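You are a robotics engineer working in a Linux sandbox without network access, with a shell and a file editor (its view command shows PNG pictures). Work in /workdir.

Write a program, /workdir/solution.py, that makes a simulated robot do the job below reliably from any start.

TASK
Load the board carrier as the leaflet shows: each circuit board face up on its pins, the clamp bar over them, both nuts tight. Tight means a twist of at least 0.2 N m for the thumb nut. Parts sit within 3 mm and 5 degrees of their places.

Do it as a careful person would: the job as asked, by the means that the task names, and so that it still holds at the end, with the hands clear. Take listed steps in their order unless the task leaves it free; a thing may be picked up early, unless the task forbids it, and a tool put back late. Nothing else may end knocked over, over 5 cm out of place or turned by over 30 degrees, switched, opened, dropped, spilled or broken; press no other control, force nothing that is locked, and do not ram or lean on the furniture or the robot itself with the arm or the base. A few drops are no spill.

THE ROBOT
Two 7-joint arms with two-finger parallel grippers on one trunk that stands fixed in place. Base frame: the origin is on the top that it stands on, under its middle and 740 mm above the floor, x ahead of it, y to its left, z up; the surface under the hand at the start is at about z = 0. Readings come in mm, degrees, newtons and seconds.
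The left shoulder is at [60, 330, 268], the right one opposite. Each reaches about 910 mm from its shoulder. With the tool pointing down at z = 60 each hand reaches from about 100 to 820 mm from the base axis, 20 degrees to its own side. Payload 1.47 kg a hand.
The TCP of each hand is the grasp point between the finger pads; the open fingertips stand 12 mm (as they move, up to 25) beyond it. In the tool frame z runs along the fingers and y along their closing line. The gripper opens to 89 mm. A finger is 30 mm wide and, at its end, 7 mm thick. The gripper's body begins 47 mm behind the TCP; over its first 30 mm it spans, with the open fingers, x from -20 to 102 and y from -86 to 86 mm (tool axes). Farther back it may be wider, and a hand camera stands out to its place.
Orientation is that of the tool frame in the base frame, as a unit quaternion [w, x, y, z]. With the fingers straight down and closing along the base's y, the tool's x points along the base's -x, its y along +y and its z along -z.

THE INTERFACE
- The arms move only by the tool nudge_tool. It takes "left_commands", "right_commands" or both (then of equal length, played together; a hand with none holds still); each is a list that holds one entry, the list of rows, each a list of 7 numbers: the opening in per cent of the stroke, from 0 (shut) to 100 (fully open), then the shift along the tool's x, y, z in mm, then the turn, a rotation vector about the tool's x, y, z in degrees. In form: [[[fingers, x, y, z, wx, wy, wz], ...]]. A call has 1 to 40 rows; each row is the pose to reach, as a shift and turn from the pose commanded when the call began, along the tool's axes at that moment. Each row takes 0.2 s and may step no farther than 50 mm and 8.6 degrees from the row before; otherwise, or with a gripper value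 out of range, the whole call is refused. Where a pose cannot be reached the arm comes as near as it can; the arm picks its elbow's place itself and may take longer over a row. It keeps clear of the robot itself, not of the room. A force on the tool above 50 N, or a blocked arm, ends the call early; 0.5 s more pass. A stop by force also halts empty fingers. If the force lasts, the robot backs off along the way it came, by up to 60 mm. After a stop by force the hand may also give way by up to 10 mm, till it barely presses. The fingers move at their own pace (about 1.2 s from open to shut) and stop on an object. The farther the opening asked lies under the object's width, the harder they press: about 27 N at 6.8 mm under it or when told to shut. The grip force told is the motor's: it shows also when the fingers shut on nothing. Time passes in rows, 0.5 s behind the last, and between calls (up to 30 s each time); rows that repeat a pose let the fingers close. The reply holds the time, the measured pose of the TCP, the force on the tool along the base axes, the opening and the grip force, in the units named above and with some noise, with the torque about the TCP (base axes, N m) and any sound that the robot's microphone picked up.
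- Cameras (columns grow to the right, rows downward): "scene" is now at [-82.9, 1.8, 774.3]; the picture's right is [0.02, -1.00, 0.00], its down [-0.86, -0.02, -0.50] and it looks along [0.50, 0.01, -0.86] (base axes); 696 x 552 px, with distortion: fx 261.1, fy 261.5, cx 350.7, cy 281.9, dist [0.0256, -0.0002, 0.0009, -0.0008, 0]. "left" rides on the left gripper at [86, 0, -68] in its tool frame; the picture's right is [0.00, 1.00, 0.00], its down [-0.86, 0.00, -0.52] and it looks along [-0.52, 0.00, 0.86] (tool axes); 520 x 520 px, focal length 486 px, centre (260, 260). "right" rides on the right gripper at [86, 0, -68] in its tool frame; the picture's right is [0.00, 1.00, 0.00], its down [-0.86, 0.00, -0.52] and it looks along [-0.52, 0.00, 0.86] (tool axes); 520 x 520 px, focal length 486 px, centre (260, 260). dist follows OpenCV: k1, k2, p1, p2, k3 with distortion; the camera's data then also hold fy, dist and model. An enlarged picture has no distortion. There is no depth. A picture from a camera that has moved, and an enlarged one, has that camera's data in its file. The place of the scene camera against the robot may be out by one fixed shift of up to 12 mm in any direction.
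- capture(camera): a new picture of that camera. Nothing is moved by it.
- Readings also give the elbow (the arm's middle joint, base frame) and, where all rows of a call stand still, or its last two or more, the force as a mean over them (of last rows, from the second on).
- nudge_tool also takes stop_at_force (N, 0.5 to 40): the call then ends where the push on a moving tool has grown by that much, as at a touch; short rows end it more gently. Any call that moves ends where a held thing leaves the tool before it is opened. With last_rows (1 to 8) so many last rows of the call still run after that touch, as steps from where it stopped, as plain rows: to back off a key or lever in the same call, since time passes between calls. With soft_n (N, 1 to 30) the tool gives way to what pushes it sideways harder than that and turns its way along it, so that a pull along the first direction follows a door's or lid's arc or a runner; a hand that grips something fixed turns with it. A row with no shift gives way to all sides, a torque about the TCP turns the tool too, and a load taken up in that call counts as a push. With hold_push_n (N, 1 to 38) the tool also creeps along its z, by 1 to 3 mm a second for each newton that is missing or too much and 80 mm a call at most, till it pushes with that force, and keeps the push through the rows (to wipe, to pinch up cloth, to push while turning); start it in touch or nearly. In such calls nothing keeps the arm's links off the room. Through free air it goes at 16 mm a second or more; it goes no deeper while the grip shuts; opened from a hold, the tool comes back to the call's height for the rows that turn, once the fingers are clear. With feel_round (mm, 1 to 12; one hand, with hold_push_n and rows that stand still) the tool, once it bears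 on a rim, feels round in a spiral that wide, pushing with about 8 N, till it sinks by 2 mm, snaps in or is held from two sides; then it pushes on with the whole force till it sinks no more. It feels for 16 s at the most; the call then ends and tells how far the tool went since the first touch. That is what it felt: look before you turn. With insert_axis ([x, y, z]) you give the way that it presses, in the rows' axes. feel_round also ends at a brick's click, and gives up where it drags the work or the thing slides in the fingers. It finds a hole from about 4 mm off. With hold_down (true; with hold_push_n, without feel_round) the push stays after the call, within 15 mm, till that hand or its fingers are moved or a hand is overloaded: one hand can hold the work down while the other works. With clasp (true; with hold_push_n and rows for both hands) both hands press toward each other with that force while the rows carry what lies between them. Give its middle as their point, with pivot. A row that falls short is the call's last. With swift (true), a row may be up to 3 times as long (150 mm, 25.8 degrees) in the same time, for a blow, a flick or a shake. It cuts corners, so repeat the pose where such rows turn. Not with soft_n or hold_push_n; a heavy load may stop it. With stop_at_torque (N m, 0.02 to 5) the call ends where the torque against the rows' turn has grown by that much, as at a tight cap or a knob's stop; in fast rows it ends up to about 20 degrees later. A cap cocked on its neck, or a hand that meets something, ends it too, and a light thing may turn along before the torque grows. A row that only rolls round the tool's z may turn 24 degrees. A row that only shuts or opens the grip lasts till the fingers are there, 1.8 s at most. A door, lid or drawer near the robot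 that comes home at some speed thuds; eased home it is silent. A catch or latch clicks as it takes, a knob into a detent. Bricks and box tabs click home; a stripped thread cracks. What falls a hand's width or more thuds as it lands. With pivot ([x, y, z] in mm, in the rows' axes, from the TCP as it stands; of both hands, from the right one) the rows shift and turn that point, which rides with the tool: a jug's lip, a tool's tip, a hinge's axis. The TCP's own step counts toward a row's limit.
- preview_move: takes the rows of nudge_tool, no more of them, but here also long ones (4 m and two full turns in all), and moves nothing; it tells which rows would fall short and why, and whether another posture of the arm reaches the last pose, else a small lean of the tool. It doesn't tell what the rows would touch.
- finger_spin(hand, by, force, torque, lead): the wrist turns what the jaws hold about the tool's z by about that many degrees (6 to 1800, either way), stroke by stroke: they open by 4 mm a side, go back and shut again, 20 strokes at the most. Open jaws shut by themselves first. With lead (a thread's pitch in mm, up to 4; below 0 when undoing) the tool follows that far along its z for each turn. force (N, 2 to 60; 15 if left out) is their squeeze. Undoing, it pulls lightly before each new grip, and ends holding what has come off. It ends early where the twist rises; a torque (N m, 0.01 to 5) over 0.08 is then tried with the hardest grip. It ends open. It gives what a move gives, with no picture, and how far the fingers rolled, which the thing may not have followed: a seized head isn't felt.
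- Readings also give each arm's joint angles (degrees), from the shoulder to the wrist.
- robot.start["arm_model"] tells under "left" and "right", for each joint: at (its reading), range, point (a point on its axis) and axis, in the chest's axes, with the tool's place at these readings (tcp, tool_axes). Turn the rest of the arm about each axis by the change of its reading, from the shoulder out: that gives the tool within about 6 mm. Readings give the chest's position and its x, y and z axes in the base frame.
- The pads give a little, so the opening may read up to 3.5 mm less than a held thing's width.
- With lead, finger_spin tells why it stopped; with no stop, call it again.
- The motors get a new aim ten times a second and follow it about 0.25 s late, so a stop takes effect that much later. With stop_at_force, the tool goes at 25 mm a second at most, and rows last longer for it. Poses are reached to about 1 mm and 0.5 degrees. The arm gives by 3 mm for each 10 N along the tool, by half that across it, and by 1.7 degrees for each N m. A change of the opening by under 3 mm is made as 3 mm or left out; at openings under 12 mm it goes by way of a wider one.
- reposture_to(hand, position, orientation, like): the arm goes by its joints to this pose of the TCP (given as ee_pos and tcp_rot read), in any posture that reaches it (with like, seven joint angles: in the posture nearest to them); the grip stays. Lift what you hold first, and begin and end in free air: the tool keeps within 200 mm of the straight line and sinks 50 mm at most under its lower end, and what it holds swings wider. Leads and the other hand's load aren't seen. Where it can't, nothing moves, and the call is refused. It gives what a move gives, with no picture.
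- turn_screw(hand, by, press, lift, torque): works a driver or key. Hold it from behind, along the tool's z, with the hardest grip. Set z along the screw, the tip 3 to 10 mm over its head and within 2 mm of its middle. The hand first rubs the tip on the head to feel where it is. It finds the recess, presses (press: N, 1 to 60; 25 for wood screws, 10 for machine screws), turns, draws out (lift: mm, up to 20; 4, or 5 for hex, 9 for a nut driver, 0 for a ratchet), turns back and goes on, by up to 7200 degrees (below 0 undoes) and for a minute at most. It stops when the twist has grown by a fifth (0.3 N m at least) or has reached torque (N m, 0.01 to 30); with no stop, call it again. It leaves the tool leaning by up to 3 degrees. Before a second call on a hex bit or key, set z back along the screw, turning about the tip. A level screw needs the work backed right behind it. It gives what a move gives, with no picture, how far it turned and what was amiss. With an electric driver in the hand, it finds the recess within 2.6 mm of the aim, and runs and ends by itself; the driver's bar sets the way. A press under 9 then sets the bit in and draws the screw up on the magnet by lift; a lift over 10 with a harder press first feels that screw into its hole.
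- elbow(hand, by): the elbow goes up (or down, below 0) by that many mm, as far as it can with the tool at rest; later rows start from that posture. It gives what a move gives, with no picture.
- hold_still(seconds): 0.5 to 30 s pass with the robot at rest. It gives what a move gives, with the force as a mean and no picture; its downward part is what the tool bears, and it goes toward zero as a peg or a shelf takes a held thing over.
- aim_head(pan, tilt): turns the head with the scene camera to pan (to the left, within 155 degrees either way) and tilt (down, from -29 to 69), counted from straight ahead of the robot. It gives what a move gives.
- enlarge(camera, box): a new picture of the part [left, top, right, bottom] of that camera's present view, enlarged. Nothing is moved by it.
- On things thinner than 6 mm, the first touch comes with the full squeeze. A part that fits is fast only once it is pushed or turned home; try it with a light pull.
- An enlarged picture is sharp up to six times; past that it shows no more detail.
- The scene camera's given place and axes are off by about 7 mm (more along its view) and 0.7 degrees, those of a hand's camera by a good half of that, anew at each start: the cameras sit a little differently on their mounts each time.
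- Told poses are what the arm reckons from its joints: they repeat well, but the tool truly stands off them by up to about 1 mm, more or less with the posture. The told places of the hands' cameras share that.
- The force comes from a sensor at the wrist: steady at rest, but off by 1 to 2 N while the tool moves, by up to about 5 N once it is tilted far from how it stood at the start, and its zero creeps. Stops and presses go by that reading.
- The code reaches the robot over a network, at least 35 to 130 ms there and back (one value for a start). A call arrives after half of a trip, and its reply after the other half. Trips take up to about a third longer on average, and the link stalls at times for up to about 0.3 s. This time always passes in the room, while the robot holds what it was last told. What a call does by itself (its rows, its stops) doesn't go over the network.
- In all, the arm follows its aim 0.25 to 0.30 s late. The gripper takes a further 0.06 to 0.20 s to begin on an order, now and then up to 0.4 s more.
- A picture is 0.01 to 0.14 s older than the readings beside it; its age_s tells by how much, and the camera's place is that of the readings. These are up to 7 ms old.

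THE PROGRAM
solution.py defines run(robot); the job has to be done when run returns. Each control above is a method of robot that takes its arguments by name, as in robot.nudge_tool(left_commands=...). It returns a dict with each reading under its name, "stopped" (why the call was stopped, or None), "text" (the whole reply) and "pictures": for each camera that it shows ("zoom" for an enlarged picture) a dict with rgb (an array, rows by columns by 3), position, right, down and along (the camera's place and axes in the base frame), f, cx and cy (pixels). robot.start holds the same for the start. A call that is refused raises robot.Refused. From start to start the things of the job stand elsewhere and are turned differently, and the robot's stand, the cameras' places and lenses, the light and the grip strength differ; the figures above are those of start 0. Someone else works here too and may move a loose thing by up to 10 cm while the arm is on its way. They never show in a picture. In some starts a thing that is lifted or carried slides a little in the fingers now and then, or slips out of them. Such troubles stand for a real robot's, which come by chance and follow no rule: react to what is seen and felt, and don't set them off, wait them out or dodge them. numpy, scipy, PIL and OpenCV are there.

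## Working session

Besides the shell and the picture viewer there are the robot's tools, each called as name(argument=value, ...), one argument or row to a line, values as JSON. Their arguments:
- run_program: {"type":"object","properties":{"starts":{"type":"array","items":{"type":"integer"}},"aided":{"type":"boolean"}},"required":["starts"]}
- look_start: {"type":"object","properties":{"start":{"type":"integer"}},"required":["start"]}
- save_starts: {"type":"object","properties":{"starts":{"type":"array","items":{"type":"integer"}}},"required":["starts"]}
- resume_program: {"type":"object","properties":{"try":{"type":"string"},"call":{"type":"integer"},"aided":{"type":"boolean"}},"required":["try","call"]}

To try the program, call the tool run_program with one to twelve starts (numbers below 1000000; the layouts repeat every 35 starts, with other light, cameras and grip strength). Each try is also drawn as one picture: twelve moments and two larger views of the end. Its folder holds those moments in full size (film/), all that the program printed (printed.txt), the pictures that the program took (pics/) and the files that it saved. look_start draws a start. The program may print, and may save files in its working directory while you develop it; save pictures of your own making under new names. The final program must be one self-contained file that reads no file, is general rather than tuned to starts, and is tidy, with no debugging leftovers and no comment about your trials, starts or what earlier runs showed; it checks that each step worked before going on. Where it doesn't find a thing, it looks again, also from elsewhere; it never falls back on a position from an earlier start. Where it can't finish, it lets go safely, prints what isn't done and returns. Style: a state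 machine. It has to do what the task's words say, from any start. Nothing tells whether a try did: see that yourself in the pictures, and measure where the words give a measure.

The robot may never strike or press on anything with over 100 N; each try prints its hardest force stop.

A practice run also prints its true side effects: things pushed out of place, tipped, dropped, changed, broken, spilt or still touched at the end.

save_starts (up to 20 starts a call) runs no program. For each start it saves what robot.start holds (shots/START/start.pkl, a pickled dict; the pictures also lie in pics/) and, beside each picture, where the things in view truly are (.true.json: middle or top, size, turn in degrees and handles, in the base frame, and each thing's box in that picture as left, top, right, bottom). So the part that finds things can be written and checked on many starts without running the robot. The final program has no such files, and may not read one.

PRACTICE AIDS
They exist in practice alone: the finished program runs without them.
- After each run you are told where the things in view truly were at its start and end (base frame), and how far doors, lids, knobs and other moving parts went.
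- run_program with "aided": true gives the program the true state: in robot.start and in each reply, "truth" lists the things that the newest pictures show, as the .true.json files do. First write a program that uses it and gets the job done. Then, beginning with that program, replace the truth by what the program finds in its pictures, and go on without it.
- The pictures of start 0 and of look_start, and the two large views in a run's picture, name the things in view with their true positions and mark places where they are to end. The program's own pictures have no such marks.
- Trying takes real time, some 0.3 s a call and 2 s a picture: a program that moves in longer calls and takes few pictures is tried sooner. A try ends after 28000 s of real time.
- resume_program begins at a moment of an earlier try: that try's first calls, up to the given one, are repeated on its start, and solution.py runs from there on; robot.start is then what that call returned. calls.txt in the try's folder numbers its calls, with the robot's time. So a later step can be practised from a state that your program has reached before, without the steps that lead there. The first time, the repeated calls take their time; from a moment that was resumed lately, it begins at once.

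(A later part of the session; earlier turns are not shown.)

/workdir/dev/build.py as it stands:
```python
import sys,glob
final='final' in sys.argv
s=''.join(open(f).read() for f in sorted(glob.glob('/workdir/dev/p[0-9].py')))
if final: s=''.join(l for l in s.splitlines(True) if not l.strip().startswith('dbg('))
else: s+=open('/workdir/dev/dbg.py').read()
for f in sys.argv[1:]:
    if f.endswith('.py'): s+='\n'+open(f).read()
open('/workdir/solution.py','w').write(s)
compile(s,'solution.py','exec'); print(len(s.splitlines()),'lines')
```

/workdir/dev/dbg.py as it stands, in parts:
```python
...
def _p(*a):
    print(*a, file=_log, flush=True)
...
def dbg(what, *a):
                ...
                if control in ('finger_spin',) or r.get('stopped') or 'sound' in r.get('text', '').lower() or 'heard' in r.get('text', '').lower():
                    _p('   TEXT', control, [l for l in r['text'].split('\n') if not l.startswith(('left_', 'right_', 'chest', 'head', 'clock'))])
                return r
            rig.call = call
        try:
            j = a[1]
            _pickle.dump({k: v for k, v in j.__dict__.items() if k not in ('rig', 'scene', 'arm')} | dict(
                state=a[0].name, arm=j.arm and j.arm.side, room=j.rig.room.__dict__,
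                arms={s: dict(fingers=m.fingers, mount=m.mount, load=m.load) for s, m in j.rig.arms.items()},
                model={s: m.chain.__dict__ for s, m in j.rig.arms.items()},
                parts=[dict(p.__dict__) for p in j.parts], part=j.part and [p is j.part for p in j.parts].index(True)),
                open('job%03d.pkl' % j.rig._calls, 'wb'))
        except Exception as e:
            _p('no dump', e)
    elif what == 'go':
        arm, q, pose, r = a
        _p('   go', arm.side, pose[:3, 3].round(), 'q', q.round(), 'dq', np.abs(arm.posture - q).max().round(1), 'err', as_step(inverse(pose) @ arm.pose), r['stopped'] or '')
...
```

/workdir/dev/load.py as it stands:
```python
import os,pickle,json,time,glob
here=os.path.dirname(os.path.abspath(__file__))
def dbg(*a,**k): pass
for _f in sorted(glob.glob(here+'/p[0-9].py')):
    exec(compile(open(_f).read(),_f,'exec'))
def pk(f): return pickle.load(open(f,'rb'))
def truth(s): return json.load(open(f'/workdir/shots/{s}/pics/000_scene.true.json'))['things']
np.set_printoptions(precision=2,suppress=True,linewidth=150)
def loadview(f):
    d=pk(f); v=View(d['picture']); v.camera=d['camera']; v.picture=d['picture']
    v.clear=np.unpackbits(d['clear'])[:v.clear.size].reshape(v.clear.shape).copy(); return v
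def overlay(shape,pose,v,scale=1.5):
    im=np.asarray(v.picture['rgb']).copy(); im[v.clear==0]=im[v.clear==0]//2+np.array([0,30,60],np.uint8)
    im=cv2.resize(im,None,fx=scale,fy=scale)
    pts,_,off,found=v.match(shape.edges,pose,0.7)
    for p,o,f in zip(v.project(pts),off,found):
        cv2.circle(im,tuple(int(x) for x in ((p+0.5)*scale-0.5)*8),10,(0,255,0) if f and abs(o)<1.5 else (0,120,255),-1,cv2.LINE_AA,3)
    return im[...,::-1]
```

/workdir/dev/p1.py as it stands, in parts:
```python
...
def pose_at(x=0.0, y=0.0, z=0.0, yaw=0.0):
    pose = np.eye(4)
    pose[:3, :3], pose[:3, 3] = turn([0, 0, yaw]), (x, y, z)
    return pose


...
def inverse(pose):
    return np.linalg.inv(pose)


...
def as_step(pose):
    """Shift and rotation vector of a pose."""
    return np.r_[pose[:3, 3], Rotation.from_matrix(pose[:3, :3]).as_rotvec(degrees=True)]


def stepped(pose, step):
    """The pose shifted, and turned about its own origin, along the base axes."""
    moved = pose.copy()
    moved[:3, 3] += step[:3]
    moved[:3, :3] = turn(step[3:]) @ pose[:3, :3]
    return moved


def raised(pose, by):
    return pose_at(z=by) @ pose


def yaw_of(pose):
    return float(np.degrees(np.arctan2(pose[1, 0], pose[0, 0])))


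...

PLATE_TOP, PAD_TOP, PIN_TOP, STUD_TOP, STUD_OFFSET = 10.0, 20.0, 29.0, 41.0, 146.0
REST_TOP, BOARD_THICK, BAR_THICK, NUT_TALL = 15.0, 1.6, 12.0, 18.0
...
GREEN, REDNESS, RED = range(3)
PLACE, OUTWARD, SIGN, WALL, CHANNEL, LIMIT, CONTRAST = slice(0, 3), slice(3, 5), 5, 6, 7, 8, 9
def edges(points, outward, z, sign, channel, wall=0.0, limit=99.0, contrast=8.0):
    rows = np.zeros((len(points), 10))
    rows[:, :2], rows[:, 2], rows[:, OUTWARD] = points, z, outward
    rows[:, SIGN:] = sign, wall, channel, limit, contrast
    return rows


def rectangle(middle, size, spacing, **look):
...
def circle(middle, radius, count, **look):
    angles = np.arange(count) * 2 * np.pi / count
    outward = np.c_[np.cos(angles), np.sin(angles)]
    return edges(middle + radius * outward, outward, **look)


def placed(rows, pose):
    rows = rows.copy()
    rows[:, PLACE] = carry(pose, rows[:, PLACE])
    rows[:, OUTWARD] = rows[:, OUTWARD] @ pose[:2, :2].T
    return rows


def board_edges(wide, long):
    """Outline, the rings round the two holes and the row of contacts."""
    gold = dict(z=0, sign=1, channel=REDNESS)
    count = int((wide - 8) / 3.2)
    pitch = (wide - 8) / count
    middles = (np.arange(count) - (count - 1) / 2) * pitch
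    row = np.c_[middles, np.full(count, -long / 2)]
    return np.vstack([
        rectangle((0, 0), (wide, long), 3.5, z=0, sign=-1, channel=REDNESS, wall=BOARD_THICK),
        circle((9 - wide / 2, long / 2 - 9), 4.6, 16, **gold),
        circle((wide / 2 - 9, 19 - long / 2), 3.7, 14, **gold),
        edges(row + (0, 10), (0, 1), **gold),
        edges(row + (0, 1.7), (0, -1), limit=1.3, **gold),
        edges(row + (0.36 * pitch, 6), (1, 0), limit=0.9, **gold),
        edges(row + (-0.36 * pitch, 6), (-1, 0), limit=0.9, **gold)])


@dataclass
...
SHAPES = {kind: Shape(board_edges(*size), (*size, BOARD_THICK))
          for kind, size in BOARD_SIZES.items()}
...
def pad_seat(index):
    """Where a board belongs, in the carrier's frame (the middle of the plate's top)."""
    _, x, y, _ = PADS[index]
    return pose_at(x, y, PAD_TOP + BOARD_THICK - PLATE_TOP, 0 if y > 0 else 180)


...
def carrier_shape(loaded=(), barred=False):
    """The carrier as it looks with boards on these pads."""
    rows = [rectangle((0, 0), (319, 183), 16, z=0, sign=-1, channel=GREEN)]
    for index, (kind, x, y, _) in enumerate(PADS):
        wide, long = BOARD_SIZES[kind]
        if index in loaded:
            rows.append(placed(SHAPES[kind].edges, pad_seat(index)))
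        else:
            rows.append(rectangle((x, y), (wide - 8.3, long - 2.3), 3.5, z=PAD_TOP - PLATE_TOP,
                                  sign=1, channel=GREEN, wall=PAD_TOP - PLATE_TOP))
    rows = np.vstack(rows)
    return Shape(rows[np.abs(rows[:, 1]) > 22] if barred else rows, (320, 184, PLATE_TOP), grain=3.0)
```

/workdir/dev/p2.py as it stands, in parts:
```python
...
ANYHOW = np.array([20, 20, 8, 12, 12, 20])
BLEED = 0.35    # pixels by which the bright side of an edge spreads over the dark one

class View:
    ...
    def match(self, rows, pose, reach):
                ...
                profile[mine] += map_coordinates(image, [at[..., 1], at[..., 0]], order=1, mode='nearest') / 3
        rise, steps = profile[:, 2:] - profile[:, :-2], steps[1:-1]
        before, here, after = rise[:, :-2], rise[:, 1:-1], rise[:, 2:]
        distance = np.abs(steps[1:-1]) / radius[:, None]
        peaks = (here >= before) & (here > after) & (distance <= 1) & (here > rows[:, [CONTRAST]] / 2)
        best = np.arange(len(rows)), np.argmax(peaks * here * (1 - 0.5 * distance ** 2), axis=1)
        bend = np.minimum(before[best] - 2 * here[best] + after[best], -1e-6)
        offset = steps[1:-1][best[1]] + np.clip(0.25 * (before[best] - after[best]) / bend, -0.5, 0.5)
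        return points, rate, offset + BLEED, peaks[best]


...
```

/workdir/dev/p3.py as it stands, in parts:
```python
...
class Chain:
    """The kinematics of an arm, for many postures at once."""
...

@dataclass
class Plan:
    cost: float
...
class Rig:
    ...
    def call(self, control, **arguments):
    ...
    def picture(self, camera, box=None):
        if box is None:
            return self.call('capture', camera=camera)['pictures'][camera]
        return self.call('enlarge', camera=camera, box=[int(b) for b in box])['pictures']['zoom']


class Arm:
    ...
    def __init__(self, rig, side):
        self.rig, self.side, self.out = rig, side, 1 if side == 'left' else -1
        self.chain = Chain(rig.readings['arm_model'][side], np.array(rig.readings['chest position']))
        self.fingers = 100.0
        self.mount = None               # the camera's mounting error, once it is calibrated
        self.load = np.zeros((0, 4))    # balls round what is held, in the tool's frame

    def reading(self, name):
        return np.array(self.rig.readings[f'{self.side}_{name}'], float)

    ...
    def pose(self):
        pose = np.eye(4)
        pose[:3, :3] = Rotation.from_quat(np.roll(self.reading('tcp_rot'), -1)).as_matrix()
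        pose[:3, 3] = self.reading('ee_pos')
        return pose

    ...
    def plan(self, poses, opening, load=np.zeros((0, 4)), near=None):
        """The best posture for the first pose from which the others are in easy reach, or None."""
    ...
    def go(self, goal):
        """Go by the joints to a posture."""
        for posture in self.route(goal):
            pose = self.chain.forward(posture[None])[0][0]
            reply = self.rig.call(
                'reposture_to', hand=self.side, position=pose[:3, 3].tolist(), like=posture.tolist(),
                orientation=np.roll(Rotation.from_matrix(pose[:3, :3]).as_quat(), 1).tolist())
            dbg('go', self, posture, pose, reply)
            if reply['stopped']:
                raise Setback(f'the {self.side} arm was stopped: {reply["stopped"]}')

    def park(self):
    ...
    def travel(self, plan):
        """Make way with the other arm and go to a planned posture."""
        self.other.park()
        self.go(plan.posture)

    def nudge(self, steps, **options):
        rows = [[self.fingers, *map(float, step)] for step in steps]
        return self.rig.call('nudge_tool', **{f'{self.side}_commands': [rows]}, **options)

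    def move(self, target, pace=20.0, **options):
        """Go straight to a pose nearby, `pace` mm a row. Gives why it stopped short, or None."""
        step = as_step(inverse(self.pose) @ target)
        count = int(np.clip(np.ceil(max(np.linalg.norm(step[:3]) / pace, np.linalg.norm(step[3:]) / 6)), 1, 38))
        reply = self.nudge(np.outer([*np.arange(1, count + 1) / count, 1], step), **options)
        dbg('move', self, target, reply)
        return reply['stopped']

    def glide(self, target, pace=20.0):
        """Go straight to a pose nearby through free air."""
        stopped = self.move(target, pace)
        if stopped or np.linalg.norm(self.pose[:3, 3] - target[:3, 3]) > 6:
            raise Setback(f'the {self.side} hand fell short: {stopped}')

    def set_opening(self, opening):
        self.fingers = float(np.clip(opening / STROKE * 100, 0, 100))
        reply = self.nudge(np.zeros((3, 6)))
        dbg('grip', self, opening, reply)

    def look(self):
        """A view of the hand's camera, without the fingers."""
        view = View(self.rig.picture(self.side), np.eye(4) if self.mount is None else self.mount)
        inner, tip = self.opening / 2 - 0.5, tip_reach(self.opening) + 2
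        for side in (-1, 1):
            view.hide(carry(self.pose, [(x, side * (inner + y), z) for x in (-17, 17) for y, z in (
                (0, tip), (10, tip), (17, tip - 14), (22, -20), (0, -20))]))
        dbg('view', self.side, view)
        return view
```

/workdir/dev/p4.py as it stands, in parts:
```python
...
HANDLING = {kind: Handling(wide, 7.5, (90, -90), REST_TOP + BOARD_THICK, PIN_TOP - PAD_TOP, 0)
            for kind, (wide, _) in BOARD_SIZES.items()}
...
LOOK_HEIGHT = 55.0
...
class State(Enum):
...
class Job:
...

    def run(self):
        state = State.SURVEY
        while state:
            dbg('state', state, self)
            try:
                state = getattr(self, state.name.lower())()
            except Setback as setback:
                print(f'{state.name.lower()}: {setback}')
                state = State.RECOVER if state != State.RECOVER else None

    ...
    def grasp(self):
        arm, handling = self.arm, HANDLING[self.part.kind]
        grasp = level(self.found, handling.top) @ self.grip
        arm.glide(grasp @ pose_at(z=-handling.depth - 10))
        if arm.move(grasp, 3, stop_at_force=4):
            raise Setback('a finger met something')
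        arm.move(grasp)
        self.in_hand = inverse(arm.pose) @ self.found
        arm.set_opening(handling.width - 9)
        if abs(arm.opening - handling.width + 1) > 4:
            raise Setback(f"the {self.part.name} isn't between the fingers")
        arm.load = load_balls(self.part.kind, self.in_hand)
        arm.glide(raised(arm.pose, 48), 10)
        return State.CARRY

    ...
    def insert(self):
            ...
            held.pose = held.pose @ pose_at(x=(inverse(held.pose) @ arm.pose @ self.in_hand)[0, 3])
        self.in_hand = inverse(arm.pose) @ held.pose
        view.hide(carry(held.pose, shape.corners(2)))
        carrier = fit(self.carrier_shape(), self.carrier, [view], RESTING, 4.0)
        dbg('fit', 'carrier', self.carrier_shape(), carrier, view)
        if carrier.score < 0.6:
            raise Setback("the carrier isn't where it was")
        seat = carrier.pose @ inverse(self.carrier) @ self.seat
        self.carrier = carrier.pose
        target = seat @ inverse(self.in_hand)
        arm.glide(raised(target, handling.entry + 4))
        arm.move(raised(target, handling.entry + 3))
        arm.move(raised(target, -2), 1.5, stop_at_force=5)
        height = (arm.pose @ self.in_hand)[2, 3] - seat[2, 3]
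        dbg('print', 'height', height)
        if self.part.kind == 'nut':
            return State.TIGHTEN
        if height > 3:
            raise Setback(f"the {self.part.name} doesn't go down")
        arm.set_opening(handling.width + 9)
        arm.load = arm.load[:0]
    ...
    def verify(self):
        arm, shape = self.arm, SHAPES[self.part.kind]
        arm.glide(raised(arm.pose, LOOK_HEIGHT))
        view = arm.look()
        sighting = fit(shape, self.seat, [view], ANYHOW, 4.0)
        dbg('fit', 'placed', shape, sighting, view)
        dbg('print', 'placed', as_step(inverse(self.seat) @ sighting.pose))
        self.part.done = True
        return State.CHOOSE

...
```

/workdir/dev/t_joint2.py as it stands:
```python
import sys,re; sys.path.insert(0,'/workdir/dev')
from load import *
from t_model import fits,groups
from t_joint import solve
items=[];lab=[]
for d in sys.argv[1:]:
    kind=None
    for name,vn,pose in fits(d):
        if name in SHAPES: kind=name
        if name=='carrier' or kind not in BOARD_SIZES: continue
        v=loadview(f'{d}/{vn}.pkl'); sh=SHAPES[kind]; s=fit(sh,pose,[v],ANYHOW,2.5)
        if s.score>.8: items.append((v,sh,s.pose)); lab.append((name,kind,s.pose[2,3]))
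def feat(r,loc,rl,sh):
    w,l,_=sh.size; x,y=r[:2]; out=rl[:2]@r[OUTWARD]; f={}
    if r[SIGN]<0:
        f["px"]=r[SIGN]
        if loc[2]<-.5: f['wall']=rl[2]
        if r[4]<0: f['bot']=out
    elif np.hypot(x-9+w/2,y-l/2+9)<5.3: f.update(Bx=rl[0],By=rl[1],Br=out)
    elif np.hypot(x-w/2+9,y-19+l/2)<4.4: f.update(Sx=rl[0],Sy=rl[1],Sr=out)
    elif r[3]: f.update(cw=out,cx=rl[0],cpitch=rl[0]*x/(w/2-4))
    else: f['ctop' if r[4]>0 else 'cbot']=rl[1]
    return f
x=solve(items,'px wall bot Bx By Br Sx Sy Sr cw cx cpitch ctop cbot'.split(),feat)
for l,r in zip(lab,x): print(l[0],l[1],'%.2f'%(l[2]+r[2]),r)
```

```bash
cd /workdir; python - <<'E'
s=open('/workdir/dev/p2.py').read()
s=s.replace("offset + BLEED, peaks[best]","offset + BLEED[rows[:, CHANNEL].astype(int)], peaks[best]")
s=s.replace("BLEED = 0.35    # pixels by which the bright side of an edge spreads over the dark one","BLEED = np.array([0.35, -0.35, 0.35])   # pixels by which light spreads over an edge, by channel")
open('/workdir/dev/p2.py','w').write(s)
E
sed -i 's/^        f\[.px.\]=r\[SIGN\]/        pass/' dev/t_joint2.py;  python dev/t_joint2.py runs/011_start0; sed -i 's/^        pass/        f["px"]=r[SIGN]/' dev/t_joint2.py
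```

```text
  px           0.00 +- 10.00
  wall        -0.45 +- 0.05
  bot         -0.33 +- 0.08
  Bx           0.40 +- 0.02
  By           0.26 +- 0.03
  Br          -0.17 +- 0.01
  Sx           0.07 +- 0.02
  Sy           0.06 +- 0.05
  Sr          -0.20 +- 0.01
  cw          -0.21 +- 0.01
  cx           0.19 +- 0.01
  cpitch      -0.07 +- 0.01
  ctop        -0.06 +- 0.06
  cbot         0.35 +- 0.07
rms 0.21851830943053638 1662
narrow narrow 15.85 [-0.23 -0.05 -0.04 -0.24  0.1  -0.01]
held narrow 77.70 [-0.18  0.09  0.14 -0.3  -0.26  0.05]
placed narrow 21.81 [-0.2  -0.01 -0.05 -0.22  0.09  0.02]
large large 15.68 [-0.07  0.08  0.07 -0.03  0.12  0.04]
held large 77.24 [-0.05  0.12  0.33 -0.33 -0.24  0.13]
placed large 21.48 [-0.12 -0.01  0.11  0.16  0.    0.06]
small small 15.83 [-0.03  0.03  0.13 -0.44  0.31  0.03]
held small 78.45 [ 0.28  0.3   0.73 -0.3  -0.73  0.25]
placed small 21.41 [-0.02  0.04  0.24  0.1   0.17  0.12]
square square 15.72 [-0.17 -0.01  0.04 -0.35  0.17  0.06]
held square 79.50 [-0.26  0.29  0.05 -0.35 -0.19  0.37]
placed square 21.77 [-0.17  0.    0.04 -0.07  0.13  0.09]
square square 15.57 [ 0.19 -0.16  0.29  0.09 -0.04  0.04]
held square 77.82 [ 0.72 -0.11  0.74  0.18 -0.46 -0.06]
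```

```bash
cd /workdir; python - <<'E'
s=open('/workdir/dev/p1.py').read()
s=s.replace("= 10.0, 20.0, 29.0, 41.0, 146.0","= 11.0, 21.0, 29.5, 41.0, 146.0")
old=s[s.index("def board_edges"):s.index("@dataclass\nclass Shape")]
new='''def board_edges(wide, long):
    """Outline, the rings round the two holes and the row of contacts."""
    gold = dict(z=0, sign=1, channel=REDNESS)
    count = int((wide - 8) / 3.2)
    pitch = (wide - 8.15) / count
    row = np.c_[(np.arange(count) - (count - 1) / 2) * pitch + 0.2, np.full(count, -long / 2)]
    return np.vstack([
        rectangle((0, 0.15), (wide, long - 0.3), 3.5, z=0, sign=-1, channel=REDNESS, wall=2.0),
        circle((9.4 - wide / 2, long / 2 - 8.75), 4.45, 16, **gold),
        circle((wide / 2 - 8.95, 19.05 - long / 2), 3.5, 14, **gold),
        edges(row + (0, 9.95), (0, 1), **gold),
        edges(row + (0, 2.05), (0, -1), limit=1.3, **gold),
        edges(row + (0.3 * pitch, 6), (1, 0), limit=0.9, **gold),
        edges(row + (-0.3 * pitch, 6), (-1, 0), limit=0.9, **gold)])


'''
s=s.replace(old,new)
s=s.replace("return pose_at(x, y, PAD_TOP + BOARD_THICK - PLATE_TOP, 0 if y > 0 else 180)","return pose_at(x, y + np.sign(y), PAD_TOP + BOARD_THICK - PLATE_TOP, 0 if y > 0 else 180)")
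s=s.replace("rectangle((0, 0), (319, 183), 16, z=0, sign=-1, channel=GREEN)","rectangle((0, 0), (318.8, 182.8), 12, z=-1.1, sign=-1, channel=GREEN)")
s=s.replace("placed(SHAPES[kind].edges, pad_seat(index))","placed(SHAPES[kind].edges[::3], pad_seat(index))")
s=s.replace("(wide - 8.3, long - 2.3)","(wide - 8, long - 2)")
open('/workdir/dev/p1.py','w').write(s)
s=open('/workdir/dev/p3.py').read()
s=s.replace("""        self.fingers = 100.0
""","""        self.fingers, self.aim = 100.0, self.pose   # as last commanded
""")
s=s.replace("""            dbg('go', self, posture, pose, reply)
            if reply['stopped']:
""","""            dbg('go', self, posture, pose, reply)
            self.aim = self.pose if reply['stopped'] else pose
            if reply['stopped']:
""")
s=s.replace("""        self.go(plan.posture)
""","""        self.go(plan.posture)
        reply = self.rig.call('hold_still', seconds=0.5)
        dbg('move', self, self.aim, reply)
""")
old=s[s.index("    def nudge(self"):s.index("    def glide(")]
new='''    def nudge(self, steps, **options):
        rows = [[self.fingers, *map(float, step)] for step in steps]
        return self.rig.call('nudge_tool', **{f'{self.side}_commands': [rows]}, **options)

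    def move(self, target, pace=20.0, **options):
        """Go straight to a pose nearby, `pace` mm a row. Gives why it stopped short, or None."""
        start = self.aim
        step = as_step(inverse(start) @ target)
        count = int(np.clip(np.ceil(max(np.linalg.norm(step[:3]) / pace, np.linalg.norm(step[3:]) / 6)), 1, 38))
        reply = self.nudge(np.outer([*np.arange(1, count + 1) / count, 1], step), **options)
        dbg('move', self, target, reply)
        self.aim = target
        if reply['stopped']:
            share = step[:3] @ (inverse(start) @ self.pose)[:3, 3] / max(step[:3] @ step[:3], 1e-6)
            self.aim = start @ stepped(np.eye(4), np.clip(share, 0, 1) * step)
        if np.linalg.norm(self.aim[:3, 3] - self.pose[:3, 3]) > 3:
            self.aim = self.pose
        return reply['stopped']

'''
s=s.replace(old,new)
s=s.replace("""        dbg('view', self.side, view)
""","""        dbg('view', self.side, view)
        dbg('print', 'at look', as_step(inverse(self.aim) @ self.pose), (inverse(self.pose) @ view.told)[:3, 3])
""")
open('/workdir/dev/p3.py','w').write(s)
s=open('/workdir/dev/p4.py').read()
s=s.replace("""        arm.move(grasp)
""","")
s=s.replace("""        arm.move(raised(target, handling.entry + 3))
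""","")
s=s.replace("arm.glide(raised(arm.pose, 48), 10)","arm.glide(raised(arm.aim, 48), 10)").replace("arm.glide(raised(arm.pose, LOOK_HEIGHT))","arm.glide(raised(arm.aim, LOOK_HEIGHT))")
s=s.replace("""        self.carrier = carrier.pose
""","""        self.carrier, self.seat = carrier.pose, seat
""")
s=s.replace("""        self.in_hand = inverse(arm.pose) @ self.found
        arm.set_opening(handling.width - 9)
""","""        arm.set_opening(handling.width - 9)
        self.in_hand = inverse(arm.pose) @ self.found
        self.in_hand[1, 3] = 0
""")
open('/workdir/dev/p4.py','w').write(s)
E
python dev/build.py
```

```text
1175 lines
```

run_program(
  starts=[0],
)

```text
start 0: the program ran to its end; ended at 308 s after 189 calls; force stops 0; side effects: none; picture: runs/012_start0/film.png
truly, at the start (base frame, mm): board carrier middle [325.0, -30.0, 20.0], turned -81.0 degrees; narrow circuit board middle [352.0, 340.0, 16.0], turned -68.0 degrees; large circuit board middle [384.0, -288.0, 16.0], turned -117.0 degrees; small circuit board middle [263.0, 305.0, 16.0], turned -68.0 degrees; square circuit board middle [383.0, 262.0, 16.0], turned -68.0 degrees; square circuit board middle [469.0, -331.0, 16.0], turned 63.0 degrees; narrow circuit board middle [345.0, -362.0, 16.0], turned 63.0 degrees; large circuit board middle [294.0, 227.0, 16.0], turned 112.0 degrees; small circuit board middle [431.0, -406.0, 16.0], turned 63.0 degrees; clamp bar middle [473.0, -31.0, 6.0], turned -91.0 degrees; thumb nut middle [532.0, 242.0, 9.0], turned 94.0 degrees; thumb nut middle [523.0, -158.0, 9.0], turned -129.0 degrees; board rest middle [407.0, -347.0, 8.0], turned -117.0 degrees; board rest middle [323.0, 284.0, 8.0], turned -68.0 degrees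; leaflet middle [662.0, -39.0, 133.0], turned -91.0 degrees
truly, at the end (base frame, mm): board carrier middle [325.0, -30.0, 20.0], turned -81.0 degrees; narrow circuit board middle [351.0, 85.0, 22.0], turned -81.0 degrees; large circuit board middle [362.0, 16.0, 22.0], turned -81.0 degrees; small circuit board middle [363.0, -55.0, 22.0], turned -80.0 degrees; square circuit board middle [374.0, -124.0, 22.0], turned -81.0 degrees; square circuit board middle [276.0, 64.0, 22.0], turned 99.0 degrees; narrow circuit board middle [277.0, -6.0, 22.0], turned 100.0 degrees; large circuit board middle [288.0, -76.0, 22.0], turned 99.0 degrees; small circuit board middle [310.0, -143.0, 22.0], turned 99.0 degrees; clamp bar middle [325.0, -29.0, 29.0], turned -81.0 degrees; thumb nut middle [481.0, 169.0, 9.0], turned 74.0 degrees; thumb nut middle [523.0, -158.0, 9.0], turned -129.0 degrees; board rest middle [323.0, 284.0, 8.0], turned -68.0 degrees; leaflet middle [662.0, -39.0, 133.0], turned -91.0 degrees
grasp: the first nut isn't between the fingers
```

```bash
cd /workdir/runs/012_start0; cut -c1-150 log.txt | grep -v -E "TEXT|CHOOSE|CARRY|VERIFY|GRASP" | sed -n '/STATE APPROACH/,$p' | head -48; grep -E "placed|height|slid" log.txt | grep -v fit; sed -n '/APPROACH clamp/,$p' log.txt | cut -c1-150
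```

```text
STATE APPROACH narrow board on pad 1 t=49 call 32
   go left [352. 339.  89.] q [-15. -21.  14. 163.   8.  38.  14.] dq 0.6 err [ 0.31 -0.12 -0.09 -0.13  0.09 -0.08] 
   move [352.3 339.5  89.1] err [ 0.14  0.13 -0.01 -0.13  0.09 -0.08] F [0.2 0.1 0.1] o 88.8 
   grip 52 -> 52.0 0.1 F [ 0.2 -0.2  0.1] 
   at look [ 0.18 -0.07  0.01 -0.13  0.09 -0.08] [ 86.79   0.08 -66.96]
   fit narrow v013_left [351.77 339.89  16.63] yaw -68.18 tilt 0.01 score 1.00 seen 1.00
   move [351.8 339.9  51.2] err [-0.17 -0.19 -0.4  -0.13  0.09 -0.08] F [0.3 0.1 0.1] o 52.0 
   move [351.8 339.9  33.7] err [ 0.03 -0.39 -0.3  -0.13  0.09 -0.08] F [0.2 0.1 0.2] o 52.0 
   grip 25 -> 34.1 26.5 F [ 0.3 -0.1  0.2] 
   move [351.8 339.9  81.7] err [-0.67 -0.39  0.2  -0.13  0.09 -0.08] F [ 0.2  0.  -0.3] o 34.1 
   go left [321.  80.  95.] q [ 25.  -8.  19. 150.   4.  38.  50.] dq 1.1 err [-0.18  0.34 -0.08 -0.19 -0.12 -0.08] 
   move [320.8  79.8  95.1] err [-0.22 -0.26  0.08 -0.09  0.   -0.08] F [ 0.1  0.1 -0.5] o 34.1 
STATE INSERT narrow board on pad 1 t=74 call 42
   at look [-0.26  0.22 -0.08 -0.09  0.   -0.08] [ 86.24   0.45 -67.36]
   fit held v014_left [320.22  79.02  78.59] yaw -80.65 tilt 1.78 score 0.95 seen 0.79
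   slid [ 0.34 -0.66  0.96 -0.27 -1.67  0.02]
   fit carrier v014_left [324.42 -30.22  11.14] yaw -80.80 tilt 0.12 score 1.00 seen 0.23
   move [350.8  84.4  51.7] err [ 0.02  0.27 -0.06 -0.17  0.04 -0.03] F [ 0.3 -0.1 -0.1] o 34.1 
   move [350.8  84.4  37.2] err [-0.48 -0.23  2.94 -0.17  0.04 -0.03] F [0.  0.  0.5] o 34.1 stopped in row 10 (left hand): the force on the tool chan
   height 0.9402139711873048
   grip 43 -> 42.8 0.1 F [0.1 0.2 0.1] 
   move [350.8  84.4  95.1] err [-0.28 -0.03 -0.2  -0.06  0.05  0.08] F [0.1 0.1 0.1] o 42.8 
   at look [-0.28 -0.01  0.2  -0.06  0.05  0.08] [ 86.75   0.2  -66.84]
   fit placed v015_left [350.32  84.39  22.8 ] yaw -80.79 tilt 0.21 score 0.99 seen 1.00
   placed [ 0.03 -0.09  0.25 -0.19  0.26  0.  ]
STATE APPROACH large board on pad 2 t=82 call 48
   go left [493. 254. 478.] q [ 70.   0. -60.  75.   0. 105.   0.] dq 24.0 err [-0.56 -0.79 -0.35 -0.09  0.24 -0.02] 
   go right [ 383. -288.   88.] q [ 36. -15. -30. 157. -13.  37.  44.] dq 0.2 err [0.11 0.27 0.11 0.08 0.2  0.18] 
   move [ 382.7 -287.6   88.3] err [ 0.08 -0.3  -0.21  0.06  0.08  0.18] F [-0.4  0.1  0.2] o 88.8 
   grip 68 -> 68.0 0.0 F [-0.3  0.1  0.2] 
   at look [0.2  0.23 0.21 0.06 0.08 0.18] [ 86.19   0.11 -68.07]
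   fit large v016_right [ 383.39 -286.47   16.68] yaw -116.59 tilt 0.03 score 1.00 seen 1.00
   move [ 383.4 -286.5   49.3] err [-0.39 -0.63 -0.2  -0.    0.   -0.24] F [-0.3  0.1  0.1] o 68.0 
   move [ 383.4 -286.5   31.8] err [ 0.01 -0.53  0.   -0.    0.   -0.24] F [-0.1  0.   0.1] o 68.0 
   grip 41 -> 50.1 26.1 F [-0.1  0.1  0.3] 
   move [ 383.4 -286.5   79.8] err [-0.09 -0.13  0.2  -0.    0.   -0.24] F [-0.3  0.  -0.1] o 50.1 
   go right [332.  11.  93.] q [ 52.   6.  -0. 135.  -0.  40.  42.] dq 5.8 err [ 0.48  1.45  0.29 -0.18  0.29 -0.2 ] 
   move [332.2  10.5  93. ] err [ 0.61 -1.35 -0.29 -0.18  0.29 -0.2 ] F [-0.2  0.2  0.1] o 50.1 
STATE INSERT large board on pad 2 t=101 call 59
   at look [ 0.38  1.43  0.29 -0.18  0.29 -0.2 ] [ 86.66  -0.05 -67.71]
   fit held v017_right [332.95   9.8   77.38] yaw -79.48 tilt 0.79 score 1.00 seen 0.83
   slid [-0.64  0.4   0.   -0.24 -0.49  1.12]
   fit carrier v017_right [325.01 -28.92  10.91] yaw -80.14 tilt 0.05 score 0.90 seen 0.29
   move [361.6  16.2  50.4] err [ 0.01  0.28  0.25  0.1   0.05 -0.08] F [-0.1 -0.1  0.1] o 50.1 
   move [361.6  16.2  35.9] err [-0.29  0.28  2.35  0.11 -0.18 -0.08] F [-1.  -1.6  4.4] o 50.1 
   height 0.35028390973755563
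   grip 59 -> 58.8 0.0 F [0. 0. 0.] 
   move [361.6  16.2  90.9] err [-0.09  0.18  0.45  0.11 -0.18  0.04] F [-0.1  0.1 -0.1] o 58.8 
   slid [ 0.34 -0.66  0.96 -0.27 -1.67  0.02]
   height 0.9402139711873048
   placed [ 0.03 -0.09  0.25 -0.19  0.26  0.  ]
   slid [-0.64  0.4   0.   -0.24 -0.49  1.12]
   height 0.35028390973755563
   placed [-0.46 -0.65  0.14 -0.3  -0.34  0.06]
   slid [-0.73 -0.35  0.64 -0.72 -0.76  0.4 ]
   height 0.3812701415555928
   placed [-0.06 -0.88 -0.5  -0.38 -0.37  0.2 ]
   slid [ 0.27 -0.05  0.43 -0.29  0.09 -0.04]
   height 0.793230192459017
   placed [-0.05 -0.24  0.25  0.11 -0.25  0.03]
   slid [ 0.74 -0.15  1.69  0.22 -1.8   0.45]
   height 0.9823993229359544
   placed [-0.09  0.09 -0.33 -0.31  0.08 -0.09]
   slid [ 0.77  0.19  0.38  0.11 -1.81  0.32]
   height 0.36968500312151775
   placed [-0.23  0.31 -0.42  0.29  0.07  0.23]
   slid [ 0.01 -0.33  0.36  0.11  0.92 -0.14]
   height 0.5773632217511704
   placed [-0.43 -0.08  0.22  0.39 -0.52  0.05]
   slid [ 0.46 -0.2   0.9   0.21 -0.6   1.24]
   height -0.1299852796749299
   placed [-0.1   0.76 -0.88  0.12 -0.15 -0.85]
   slid [-0.    0.27 -0.07 -0.01 -0.16  0.22]
   height -0.6711305477392031
   placed [ 2.37  0.18  0.85 -8.83  0.23  0.07]
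STATE APPROACH clamp bar t=265 call 165
   go right [477.  79.  82.] q [ 43.  31.   2.  99.  -1.  50. -44.] dq 1.6 err [ 0.01 -0.29 -0.05  0.04 -0.33 -0.02] 
   move [476.6  78.7  81.7] err [-0.29  0.02  0.15 -0.04 -0.25  0.06] F [-0.1 -0.1 -0.1] o 42.8 
   grip 46 -> 46.0 0.1 F [-0.2  0.   0. ] 
   at look [ 0.11 -0.29 -0.05 -0.04 -0.25  0.06] [ 86.72  -0.04 -68.07]
   fit bar v037_right [473.82 -30.1   11.88] yaw 89.69 tilt 0.28 score 1.00 seen 0.61
STATE GRASP clamp bar t=270 call 169
   move [473.8 -30.1  46.9] err [ 0.08  0.   -0.14 -0.   -0.16  0.01] F [0.  0.1 0. ] o 46.0 
   move [473.8 -30.1  27.9] err [ 0.18  0.4   0.26  0.08 -0.08  0.01] F [-0.5  0.1  0.2] o 45.6 
   grip 19 -> 27.9 23.6 F [-0.8 -0.1  0.5] 
   move [473.8 -30.1  75.9] err [-0.62  0.4   0.16  0.08 -0.08 -0.15] F [ 0.   0.1 -1.4] o 27.9 
STATE CARRY clamp bar t=278 call 173
   go right [329. -58. 107.] q [ 44.  -5.   2. 145.  -0.  40. -54.] dq 7.8 err [-0.1   0.42 -0.85  0.01 -0.14  0.11] 
   move [328.6 -57.6 106.5] err [ 0.32 -0.03  0.75  0.01 -0.14  0.11] F [-0.1  0.1 -1.7] o 27.9 
STATE INSERT clamp bar t=282 call 175
   at look [-0.08  0.32 -0.75  0.01 -0.14  0.11] [ 86.74   0.25 -67.92]
   fit held v038_right [328.82 -58.08  90.81] yaw 99.89 tilt 0.20 score 0.90 seen 0.23
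   slid [-0.    0.27 -0.07 -0.01 -0.16  0.22]
   fit carrier v038_right [324.45 -29.14  11.28] yaw -80.19 tilt 0.05 score 0.88 seen 0.18
   move [324.6 -28.6  73.8] err [-0.17  0.02 -0.17 -0.1  -0.01  0.09] F [-0.1  0.1 -1.7] o 27.9 
   move [324.6 -28.6  49.4] err [ 0.33  0.12  1.33 -0.04  0.24  0.09] F [ 0.1 -0.9  0.8] o 27.9 
   height -0.6711305477392031
   grip 37 -> 37.6 0.1 F [ 0.1  0.  -0.2] 
STATE VERIFY clamp bar t=290 call 179
   move [324.6 -28.6 104.4] err [ 0.03  0.12  0.03 -0.11  0.15  0.09] F [ 0.1  0.  -0.1] o 37.6 
   at look [ 0.11  0.05 -0.03 -0.11  0.15  0.09] [ 86.74  -0.1  -67.99]
   fit placed v039_right [323.86 -26.82  35.72] yaw 99.87 tilt 8.85 score 0.98 seen 0.63
   placed [ 2.37  0.18  0.85 -8.83  0.23  0.07]
STATE CHOOSE clamp bar t=292 call 181
STATE APPROACH first nut t=292 call 181
   go right [ 493. -254.  478.] q [ 70.   0. -60.  75.   0. 105.   0.] dq 54.1 err [ 0.12 -0.15 -0.39 -0.   -0.   -0.1 ] 
   go left [533. 241.  87.] q [ 40.  16. -30. 125.  12.  42.  92.] dq 0.3 err [-0.   -0.34 -0.15 -0.07  0.08  0.16] 
   move [532.6 240.9  86.9] err [-0.34 -0.1   0.15 -0.07  0.08  0.16] F [ 0.2 -0.3  0.3] o 58.8 
   grip 44 -> 43.6 0.0 F [ 0.4 -0.1  0.3] 
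   at look [-0.1  -0.34 -0.05 -0.07  0.08  0.16] [ 86.7    0.05 -66.98]
   fit nut v040_left [532.58 242.67  19.69] yaw 0.01 tilt 0.01 score 0.82 seen 1.00
STATE GRASP first nut t=302 call 186
   move [532.6 242.7  53. ] err [ 0.02  0.13  0.23 -0.    0.16  0.17] F [ 0.4  0.  -0.1] o 43.6 
   move [532.6 242.7  31.5] err [ 0.02  0.03  0.13 -0.    0.16  0.17] F [ 0.4  0.  -0.1] o 43.6 
   grip 17 -> 16.8 0.0 F [ 0.4 -0.3  0.1] 
grasp: the first nut isn't between the fingers
STATE RECOVER first nut t=308 call 189
```

```bash
cd /workdir/runs/012_start0; python - <<'E'
import cv2,numpy as np,glob
f=['v040_left_nut.jpg','v038_right_held.jpg','v039_right_placed.jpg']
im=[cv2.imread(x) for x in f]
cv2.imwrite('/workdir/v.png',cv2.resize(np.hstack(im),None,fx=.8,fy=.8,interpolation=cv2.INTER_AREA))
E
cat > /workdir/dev/resume.py <<'E'
"""python dev/resume.py RUN CALL [STATE] -> dev/_resume.py to be appended by build.py"""
import sys,base64,zlib
run,call=sys.argv[1],int(sys.argv[2])
blob=base64.b64encode(zlib.compress(open(f'/workdir/runs/{run}/job{call:03d}.pkl','rb').read())).decode()
state=sys.argv[3] if len(sys.argv)>3 else None
open('/workdir/dev/_resume.py','w').write(f'''
def restore(robot):
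    import base64,zlib
    d=_pickle.loads(zlib.decompress(base64.b64decode("{blob}")))
    def chain_init(self,model,chest): self.__dict__.update(model)
    Chain.__init__=chain_init
    start=dict(robot.start)
    if 'left_ee_pos' not in start: start=dict(robot.hold_still(seconds=0.5))
    start['arm_model']=d.pop('model'); start.setdefault('chest position',[0,0,268])
    start.setdefault('pictures',{{}})
    class Wrap:
        Refused=robot.Refused
        def __getattr__(s,k): return getattr(robot,k)
    w=Wrap(); w.start=start
    job=Job(w)
    job.rig.room.__dict__.update(d.pop('room'))
    for s,m in d.pop('arms').items(): job.rig.arms[s].__dict__.update(m)
    for p,q in zip(job.parts,d.pop('parts')): p.__dict__.update(q)
    i=d.pop('part'); job.part=None if i is None else job.parts[i]
    a=d.pop('arm'); job.arm=a and job.rig.arms[a]
    state=d.pop('state'); job.__dict__.update(d)
    return job,State[{state!r} or state]
def run(robot):
    job,state=restore(robot); job.run(state)
''')
E
cd /workdir; sed -i 's/arms={s: dict(fingers=m.fingers, mount=m.mount, load=m.load)/arms={s: {k: v for k, v in m.__dict__.items() if k not in ("rig", "chain")}/' dev/dbg.py; tail -12 runs/012_start0/calls.txt
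```

```text
178 288.4 s nudge_tool
179 290.2 s nudge_tool
180 291.7 s nudge_tool
181 291.8 s capture
182 295.7 s reposture_to
183 299.1 s reposture_to
184 300.3 s hold_still
185 302.0 s nudge_tool
186 302.1 s capture
187 303.4 s nudge_tool
188 305.9 s nudge_tool
189 307.8 s nudge_tool
```

View /workdir/v.png

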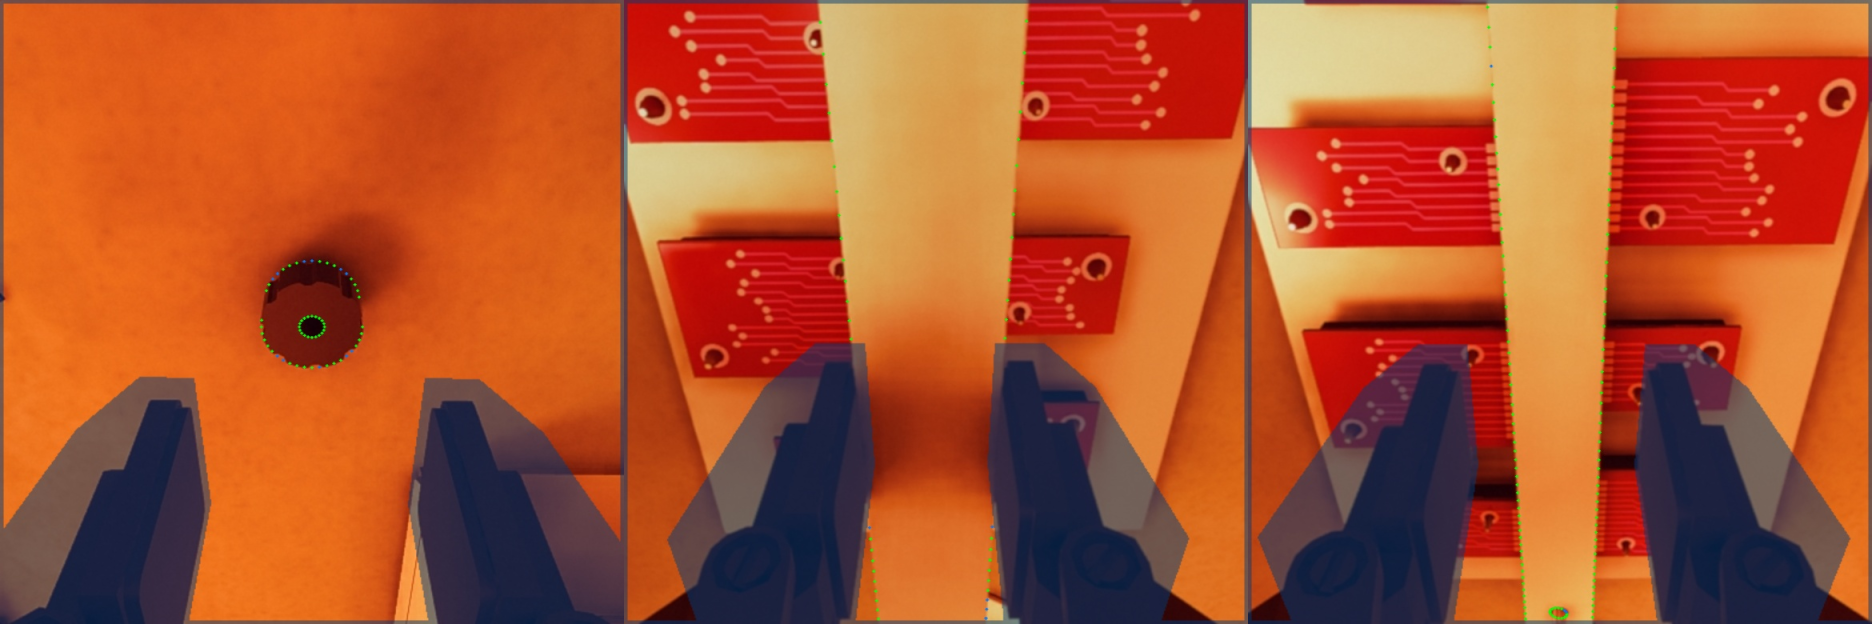

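```bash
cd /workdir; python - <<'E'
s=open('/workdir/dev/p4.py').read()
s=s.replace("""    def run(self):
        state = State.SURVEY
""","""    def run(self, state=State.SURVEY):
""")
open('/workdir/dev/p4.py','w').write(s)
E
python dev/resume.py 012_start0 189
cat > dev/x1.py <<'E'
def run(robot):
    job,state=restore(robot)
    arm=job.arm; rig=job.rig
    arm.set_opening(44); arm.glide(raised(arm.aim,60))
    job.loose['nut']=[pose_at(481,169,18)]
    HANDLING['nut'].aside=-55
    job.tighten=lambda:None
    job.run(State.CHOOSE)
    def rep(r):
        _p(arm.pose[:3,3],'yaw %.1f'%yaw_of(arm.pose),'o',arm.opening,arm.reading('ft_force'),arm.reading('ft_torque'),arm.posture, r['clock']); _p('   ',r['text'][-700:])
    rep(rig.call('hold_still',seconds=0.5))
    for i in range(4):
        r=rig.call('finger_spin',hand=arm.side,by=720,force=15,torque=0.3,lead=1.0)
        rep(r); v=arm.look(); cv2.imwrite('spin%d.png'%i,v.picture['rgb'][...,::-1].copy())
E
python dev/build.py dev/_resume.py dev/x1.py
```

```text
1214 lines
```

resume_program(
  try="runs/012_start0",
  call=189,
)

```text
start 0: the program ran to its end; ended at 538 s after 24 calls; force stops 0; side effects: none; picture: runs/013_start0/film.png
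truly, at the start (base frame, mm): board carrier middle [325.0, -30.0, 20.0], turned -81.0 degrees; narrow circuit board middle [352.0, 340.0, 16.0], turned -68.0 degrees; large circuit board middle [384.0, -288.0, 16.0], turned -117.0 degrees; small circuit board middle [263.0, 305.0, 16.0], turned -68.0 degrees; square circuit board middle [383.0, 262.0, 16.0], turned -68.0 degrees; square circuit board middle [469.0, -331.0, 16.0], turned 63.0 degrees; narrow circuit board middle [345.0, -362.0, 16.0], turned 63.0 degrees; large circuit board middle [294.0, 227.0, 16.0], turned 112.0 degrees; small circuit board middle [431.0, -406.0, 16.0], turned 63.0 degrees; clamp bar middle [473.0, -31.0, 6.0], turned -91.0 degrees; thumb nut middle [532.0, 242.0, 9.0], turned 94.0 degrees; thumb nut middle [523.0, -158.0, 9.0], turned -129.0 degrees; board rest middle [407.0, -347.0, 8.0], turned -117.0 degrees; board rest middle [323.0, 284.0, 8.0], turned -68.0 degrees; leaflet middle [662.0, -39.0, 133.0], turned -91.0 degrees
truly, at the end (base frame, mm): board carrier middle [324.0, -30.0, 20.0], turned -80.0 degrees; narrow circuit board middle [349.0, 85.0, 24.0], turned -81.0 degrees; large circuit board middle [361.0, 16.0, 22.0], turned -80.0 degrees; small circuit board middle [362.0, -55.0, 22.0], turned -80.0 degrees; square circuit board middle [374.0, -124.0, 22.0], turned -80.0 degrees; square circuit board middle [274.0, 64.0, 25.0], turned 99.0 degrees; narrow circuit board middle [276.0, -7.0, 22.0], turned 100.0 degrees; large circuit board middle [287.0, -76.0, 22.0], turned 100.0 degrees; small circuit board middle [310.0, -143.0, 22.0], turned 99.0 degrees; clamp bar middle [322.0, -28.0, 48.0], turned -81.0 degrees; thumb nut middle [300.0, 114.0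, 41.0], turned 62.0 degrees; thumb nut middle [523.0, -158.0, 9.0], turned -129.0 degrees; board rest middle [323.0, 284.0, 8.0], turned -68.0 degrees; leaflet middle [662.0, -39.0, 133.0], turned -91.0 degrees
```

```bash
cd /workdir/runs/013*; cut -c1-400 log.txt | grep -v -E "^(left|right|chest|head)"
```

```text
   grip 44 -> 43.6 0.1 F [ 0.2 -0.3  0.1] 
   move [532.5 242.8  91.7] err [-0.3 -0.1 -0.3  0.   0.  -0. ] F [0.4 0.  0. ] o 43.6 
STATE CHOOSE first nut t=311 call 0
no dump Can't get local object 'run.<locals>.<lambda>'
STATE APPROACH first nut t=311 call 0
no dump Can't get local object 'run.<locals>.<lambda>'
   go left [453. 121.  86.] q [ 39.   8. -12. 133.   3.  39.  86.] dq 0.9 err [-0.92  0.09 -0.63 -0.2  -0.11 -0.1 ] 
   move [453.5 121.3  86.5] err [-0.78  0.06  0.33 -0.26 -0.01 -0.  ] F [ 0.3 -0.1  0.1] o 43.6 
   grip 44 -> 43.6 0.0 F [ 0.3 -0.2  0.1] 
   at look [-0.34 -0.7  -0.33 -0.26 -0.01 -0.  ] [ 86.89   0.24 -67.02]
   fit nut v001_left [480.9  169.54  19.9 ] yaw -0.00 tilt 0.01 score 0.83 seen 1.00
STATE GRASP first nut t=318 call 4
no dump Can't get local object 'run.<locals>.<lambda>'
   move [480.9 169.5  53. ] err [ 0.1  -0.14 -0.37 -0.2  -0.11 -0.  ] F [ 0.  -0.1  0.3] o 43.6 
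   move [480.9 169.5  31.5] err [ 0.3  -0.44  0.23 -0.26 -0.02 -0.  ] F [ 0.3 -0.2  0.4] o 43.6 
   grip 17 -> 26.0 23.1 F [0.3 0.  0.6] 
   move [480.9 169.5  79.5] err [-0.4   0.26  0.63 -0.26 -0.02 -0.  ] F [ 0.4 -0.1 -0.1] o 26.0 
STATE CARRY first nut t=326 call 8
no dump Can't get local object 'run.<locals>.<lambda>'
   go left [276.  96. 120.] q [ 50. -20.  -3. 156.  -1.  43.  88.] dq 2.0 err [ 0.11 -0.04 -0.13  0.05  0.07 -0.06] 
   move [276.1  95.7 119.7] err [ 0.06  0.1   0.13  0.05  0.07 -0.06] F [ 0.2 -0.2 -0.1] o 26.0 
STATE INSERT first nut t=330 call 10
no dump Can't get local object 'run.<locals>.<lambda>'
   at look [ 0.11 -0.04 -0.13  0.05  0.07 -0.06] [ 86.63   0.06 -66.96]
   fit held v002_left [277.72  96.74 108.08] yaw -20.13 tilt 0.88 score 0.83 seen 0.72
   slid [ 0.96  1.25  0.18 -0.93  0.04 -0.  ]
   fit carrier v002_left [324.69 -30.71  10.87] yaw -80.73 tilt 0.14 score 0.87 seen 0.21
   move [299.6 112.4  74.2] err [ 0.82 -0.33  0.28  0.1  -0.16 -0.13] F [ 0.3  0.  -0.2] o 25.2 
   TEXT nudge_tool ["left joints allow a turn about the tool's z of: [300.0, -100.0]", "stopped in row 3 (left hand): the force on the tool changed by as much as was asked; the commanded pose now lies on the row's line, as far along as the tool got"]
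   move [299.6 112.4  61.8] err [ 0.62  0.37 10.48  0.06 -0.05 -0.24] F [0.  0.1 0.2] o 25.2 stopped in row 3 (left hand): the force on the tool changed by as much as was asked; the commanded pose now lies on the row's line, as far along as the tool got
   height 8.480966106756078
STATE TIGHTEN first nut t=333 call 13
no dump Can't get local object 'run.<locals>.<lambda>'
[300.2 112.8  72.3] yaw 39.5 o 25.2 [0.2 0.1 0.1] [-0.02  0.02  0.02] [ 44.9 -10.6  -2.7 157.9  -1.9  32.7  83.4] 334.1
    , 0.004]
   TEXT finger_spin ['fingers rolled: 720.0', 'strokes: 5']
[301.3 113.7  70.4] yaw -140.8 o 38.4 [-0.1  0.  -0.1] [-0.01 -0.01  0.01] [ 68.1 -11.7 -27.6 158.3 -11.5  31.9 -90.1] 377.7
    
fingers rolled: 720.0
strokes: 5
   at look [   2.11    0.1     1.93   -0.13   -0.93 -179.88] [ 86.43  -0.03 -67.2 ]
   TEXT finger_spin ['fingers rolled: 720.0', 'strokes: 6']
[300.2 113.8  68.1] yaw -141.3 o 38.4 [ 0.1 -0.3 -0.1] [0.03 0.02 0.01] [ 68.5 -11.7 -28.2 158.9 -11.8  31.  -90.5] 430.6
    left_mean force: [0.07, -0.17, -0.07]
fingers rolled: 720.0
strokes: 6
   at look [   1.29   -0.67    4.22   -0.11   -1.5  -179.37] [ 86.63  -0.17 -67.  ]
   TEXT finger_spin ['fingers rolled: 720.0', 'strokes: 6']
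[299.  113.6  66.1] yaw -141.7 o 38.4 [ 0.  -0.3 -0.3] [0.03 0.   0.01] [ 69.  -11.4 -28.5 159.1 -12.4  30.4 -90.1] 483.7
    .3]
fingers rolled: 720.0
strokes: 6
   at look [   0.21   -1.27    6.2    -0.51   -1.45 -179.01] [ 86.42   0.02 -66.89]
   TEXT finger_spin ['fingers rolled: 720.0', 'strokes: 6']
[299.5 114.4  64.3] yaw -141.6 o 38.4 [-0.4 -0.2  0.1] [ 0.01 -0.07  0.01] [ 64.  -11.1 -23.4 160.  -10.7  28.6 -91.4] 538.0
    ft_mean force: [-0.24, -0.26, -0.05]
fingers rolled: 720.0
strokes: 6
   at look [   1.09   -1.57    8.02   -0.37   -2.92 -179.14] [ 86.72  -0.29 -66.78]
```

```bash
cd /workdir/runs/013_start0; python - <<'E'
import cv2,numpy as np,glob
im=[cv2.resize(cv2.imread('v002_left_held.jpg'),(520,520))]+[cv2.imread('spin%d.png'%i) for i in (0,1,3)]
cv2.imwrite('/workdir/v.png',np.hstack(im))
E
ls film; cat calls.txt | tail -12
```

```text
00_0s.png
01_26s.png
02_45s.png
03_79s.png
04_101s.png
05_126s.png
06_150s.png
07_189s.png
08_236s.png
09_292s.png
10_378s.png
11_538s.png
202 329.7 s capture
203 331.8 s nudge_tool
204 333.0 s nudge_tool
205 334.1 s hold_still
206 377.7 s finger_spin
207 377.9 s capture
208 430.6 s finger_spin
209 430.8 s capture
210 483.7 s finger_spin
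211 483.9 s capture
212 538.0 s finger_spin
213 538.1 s capture
```

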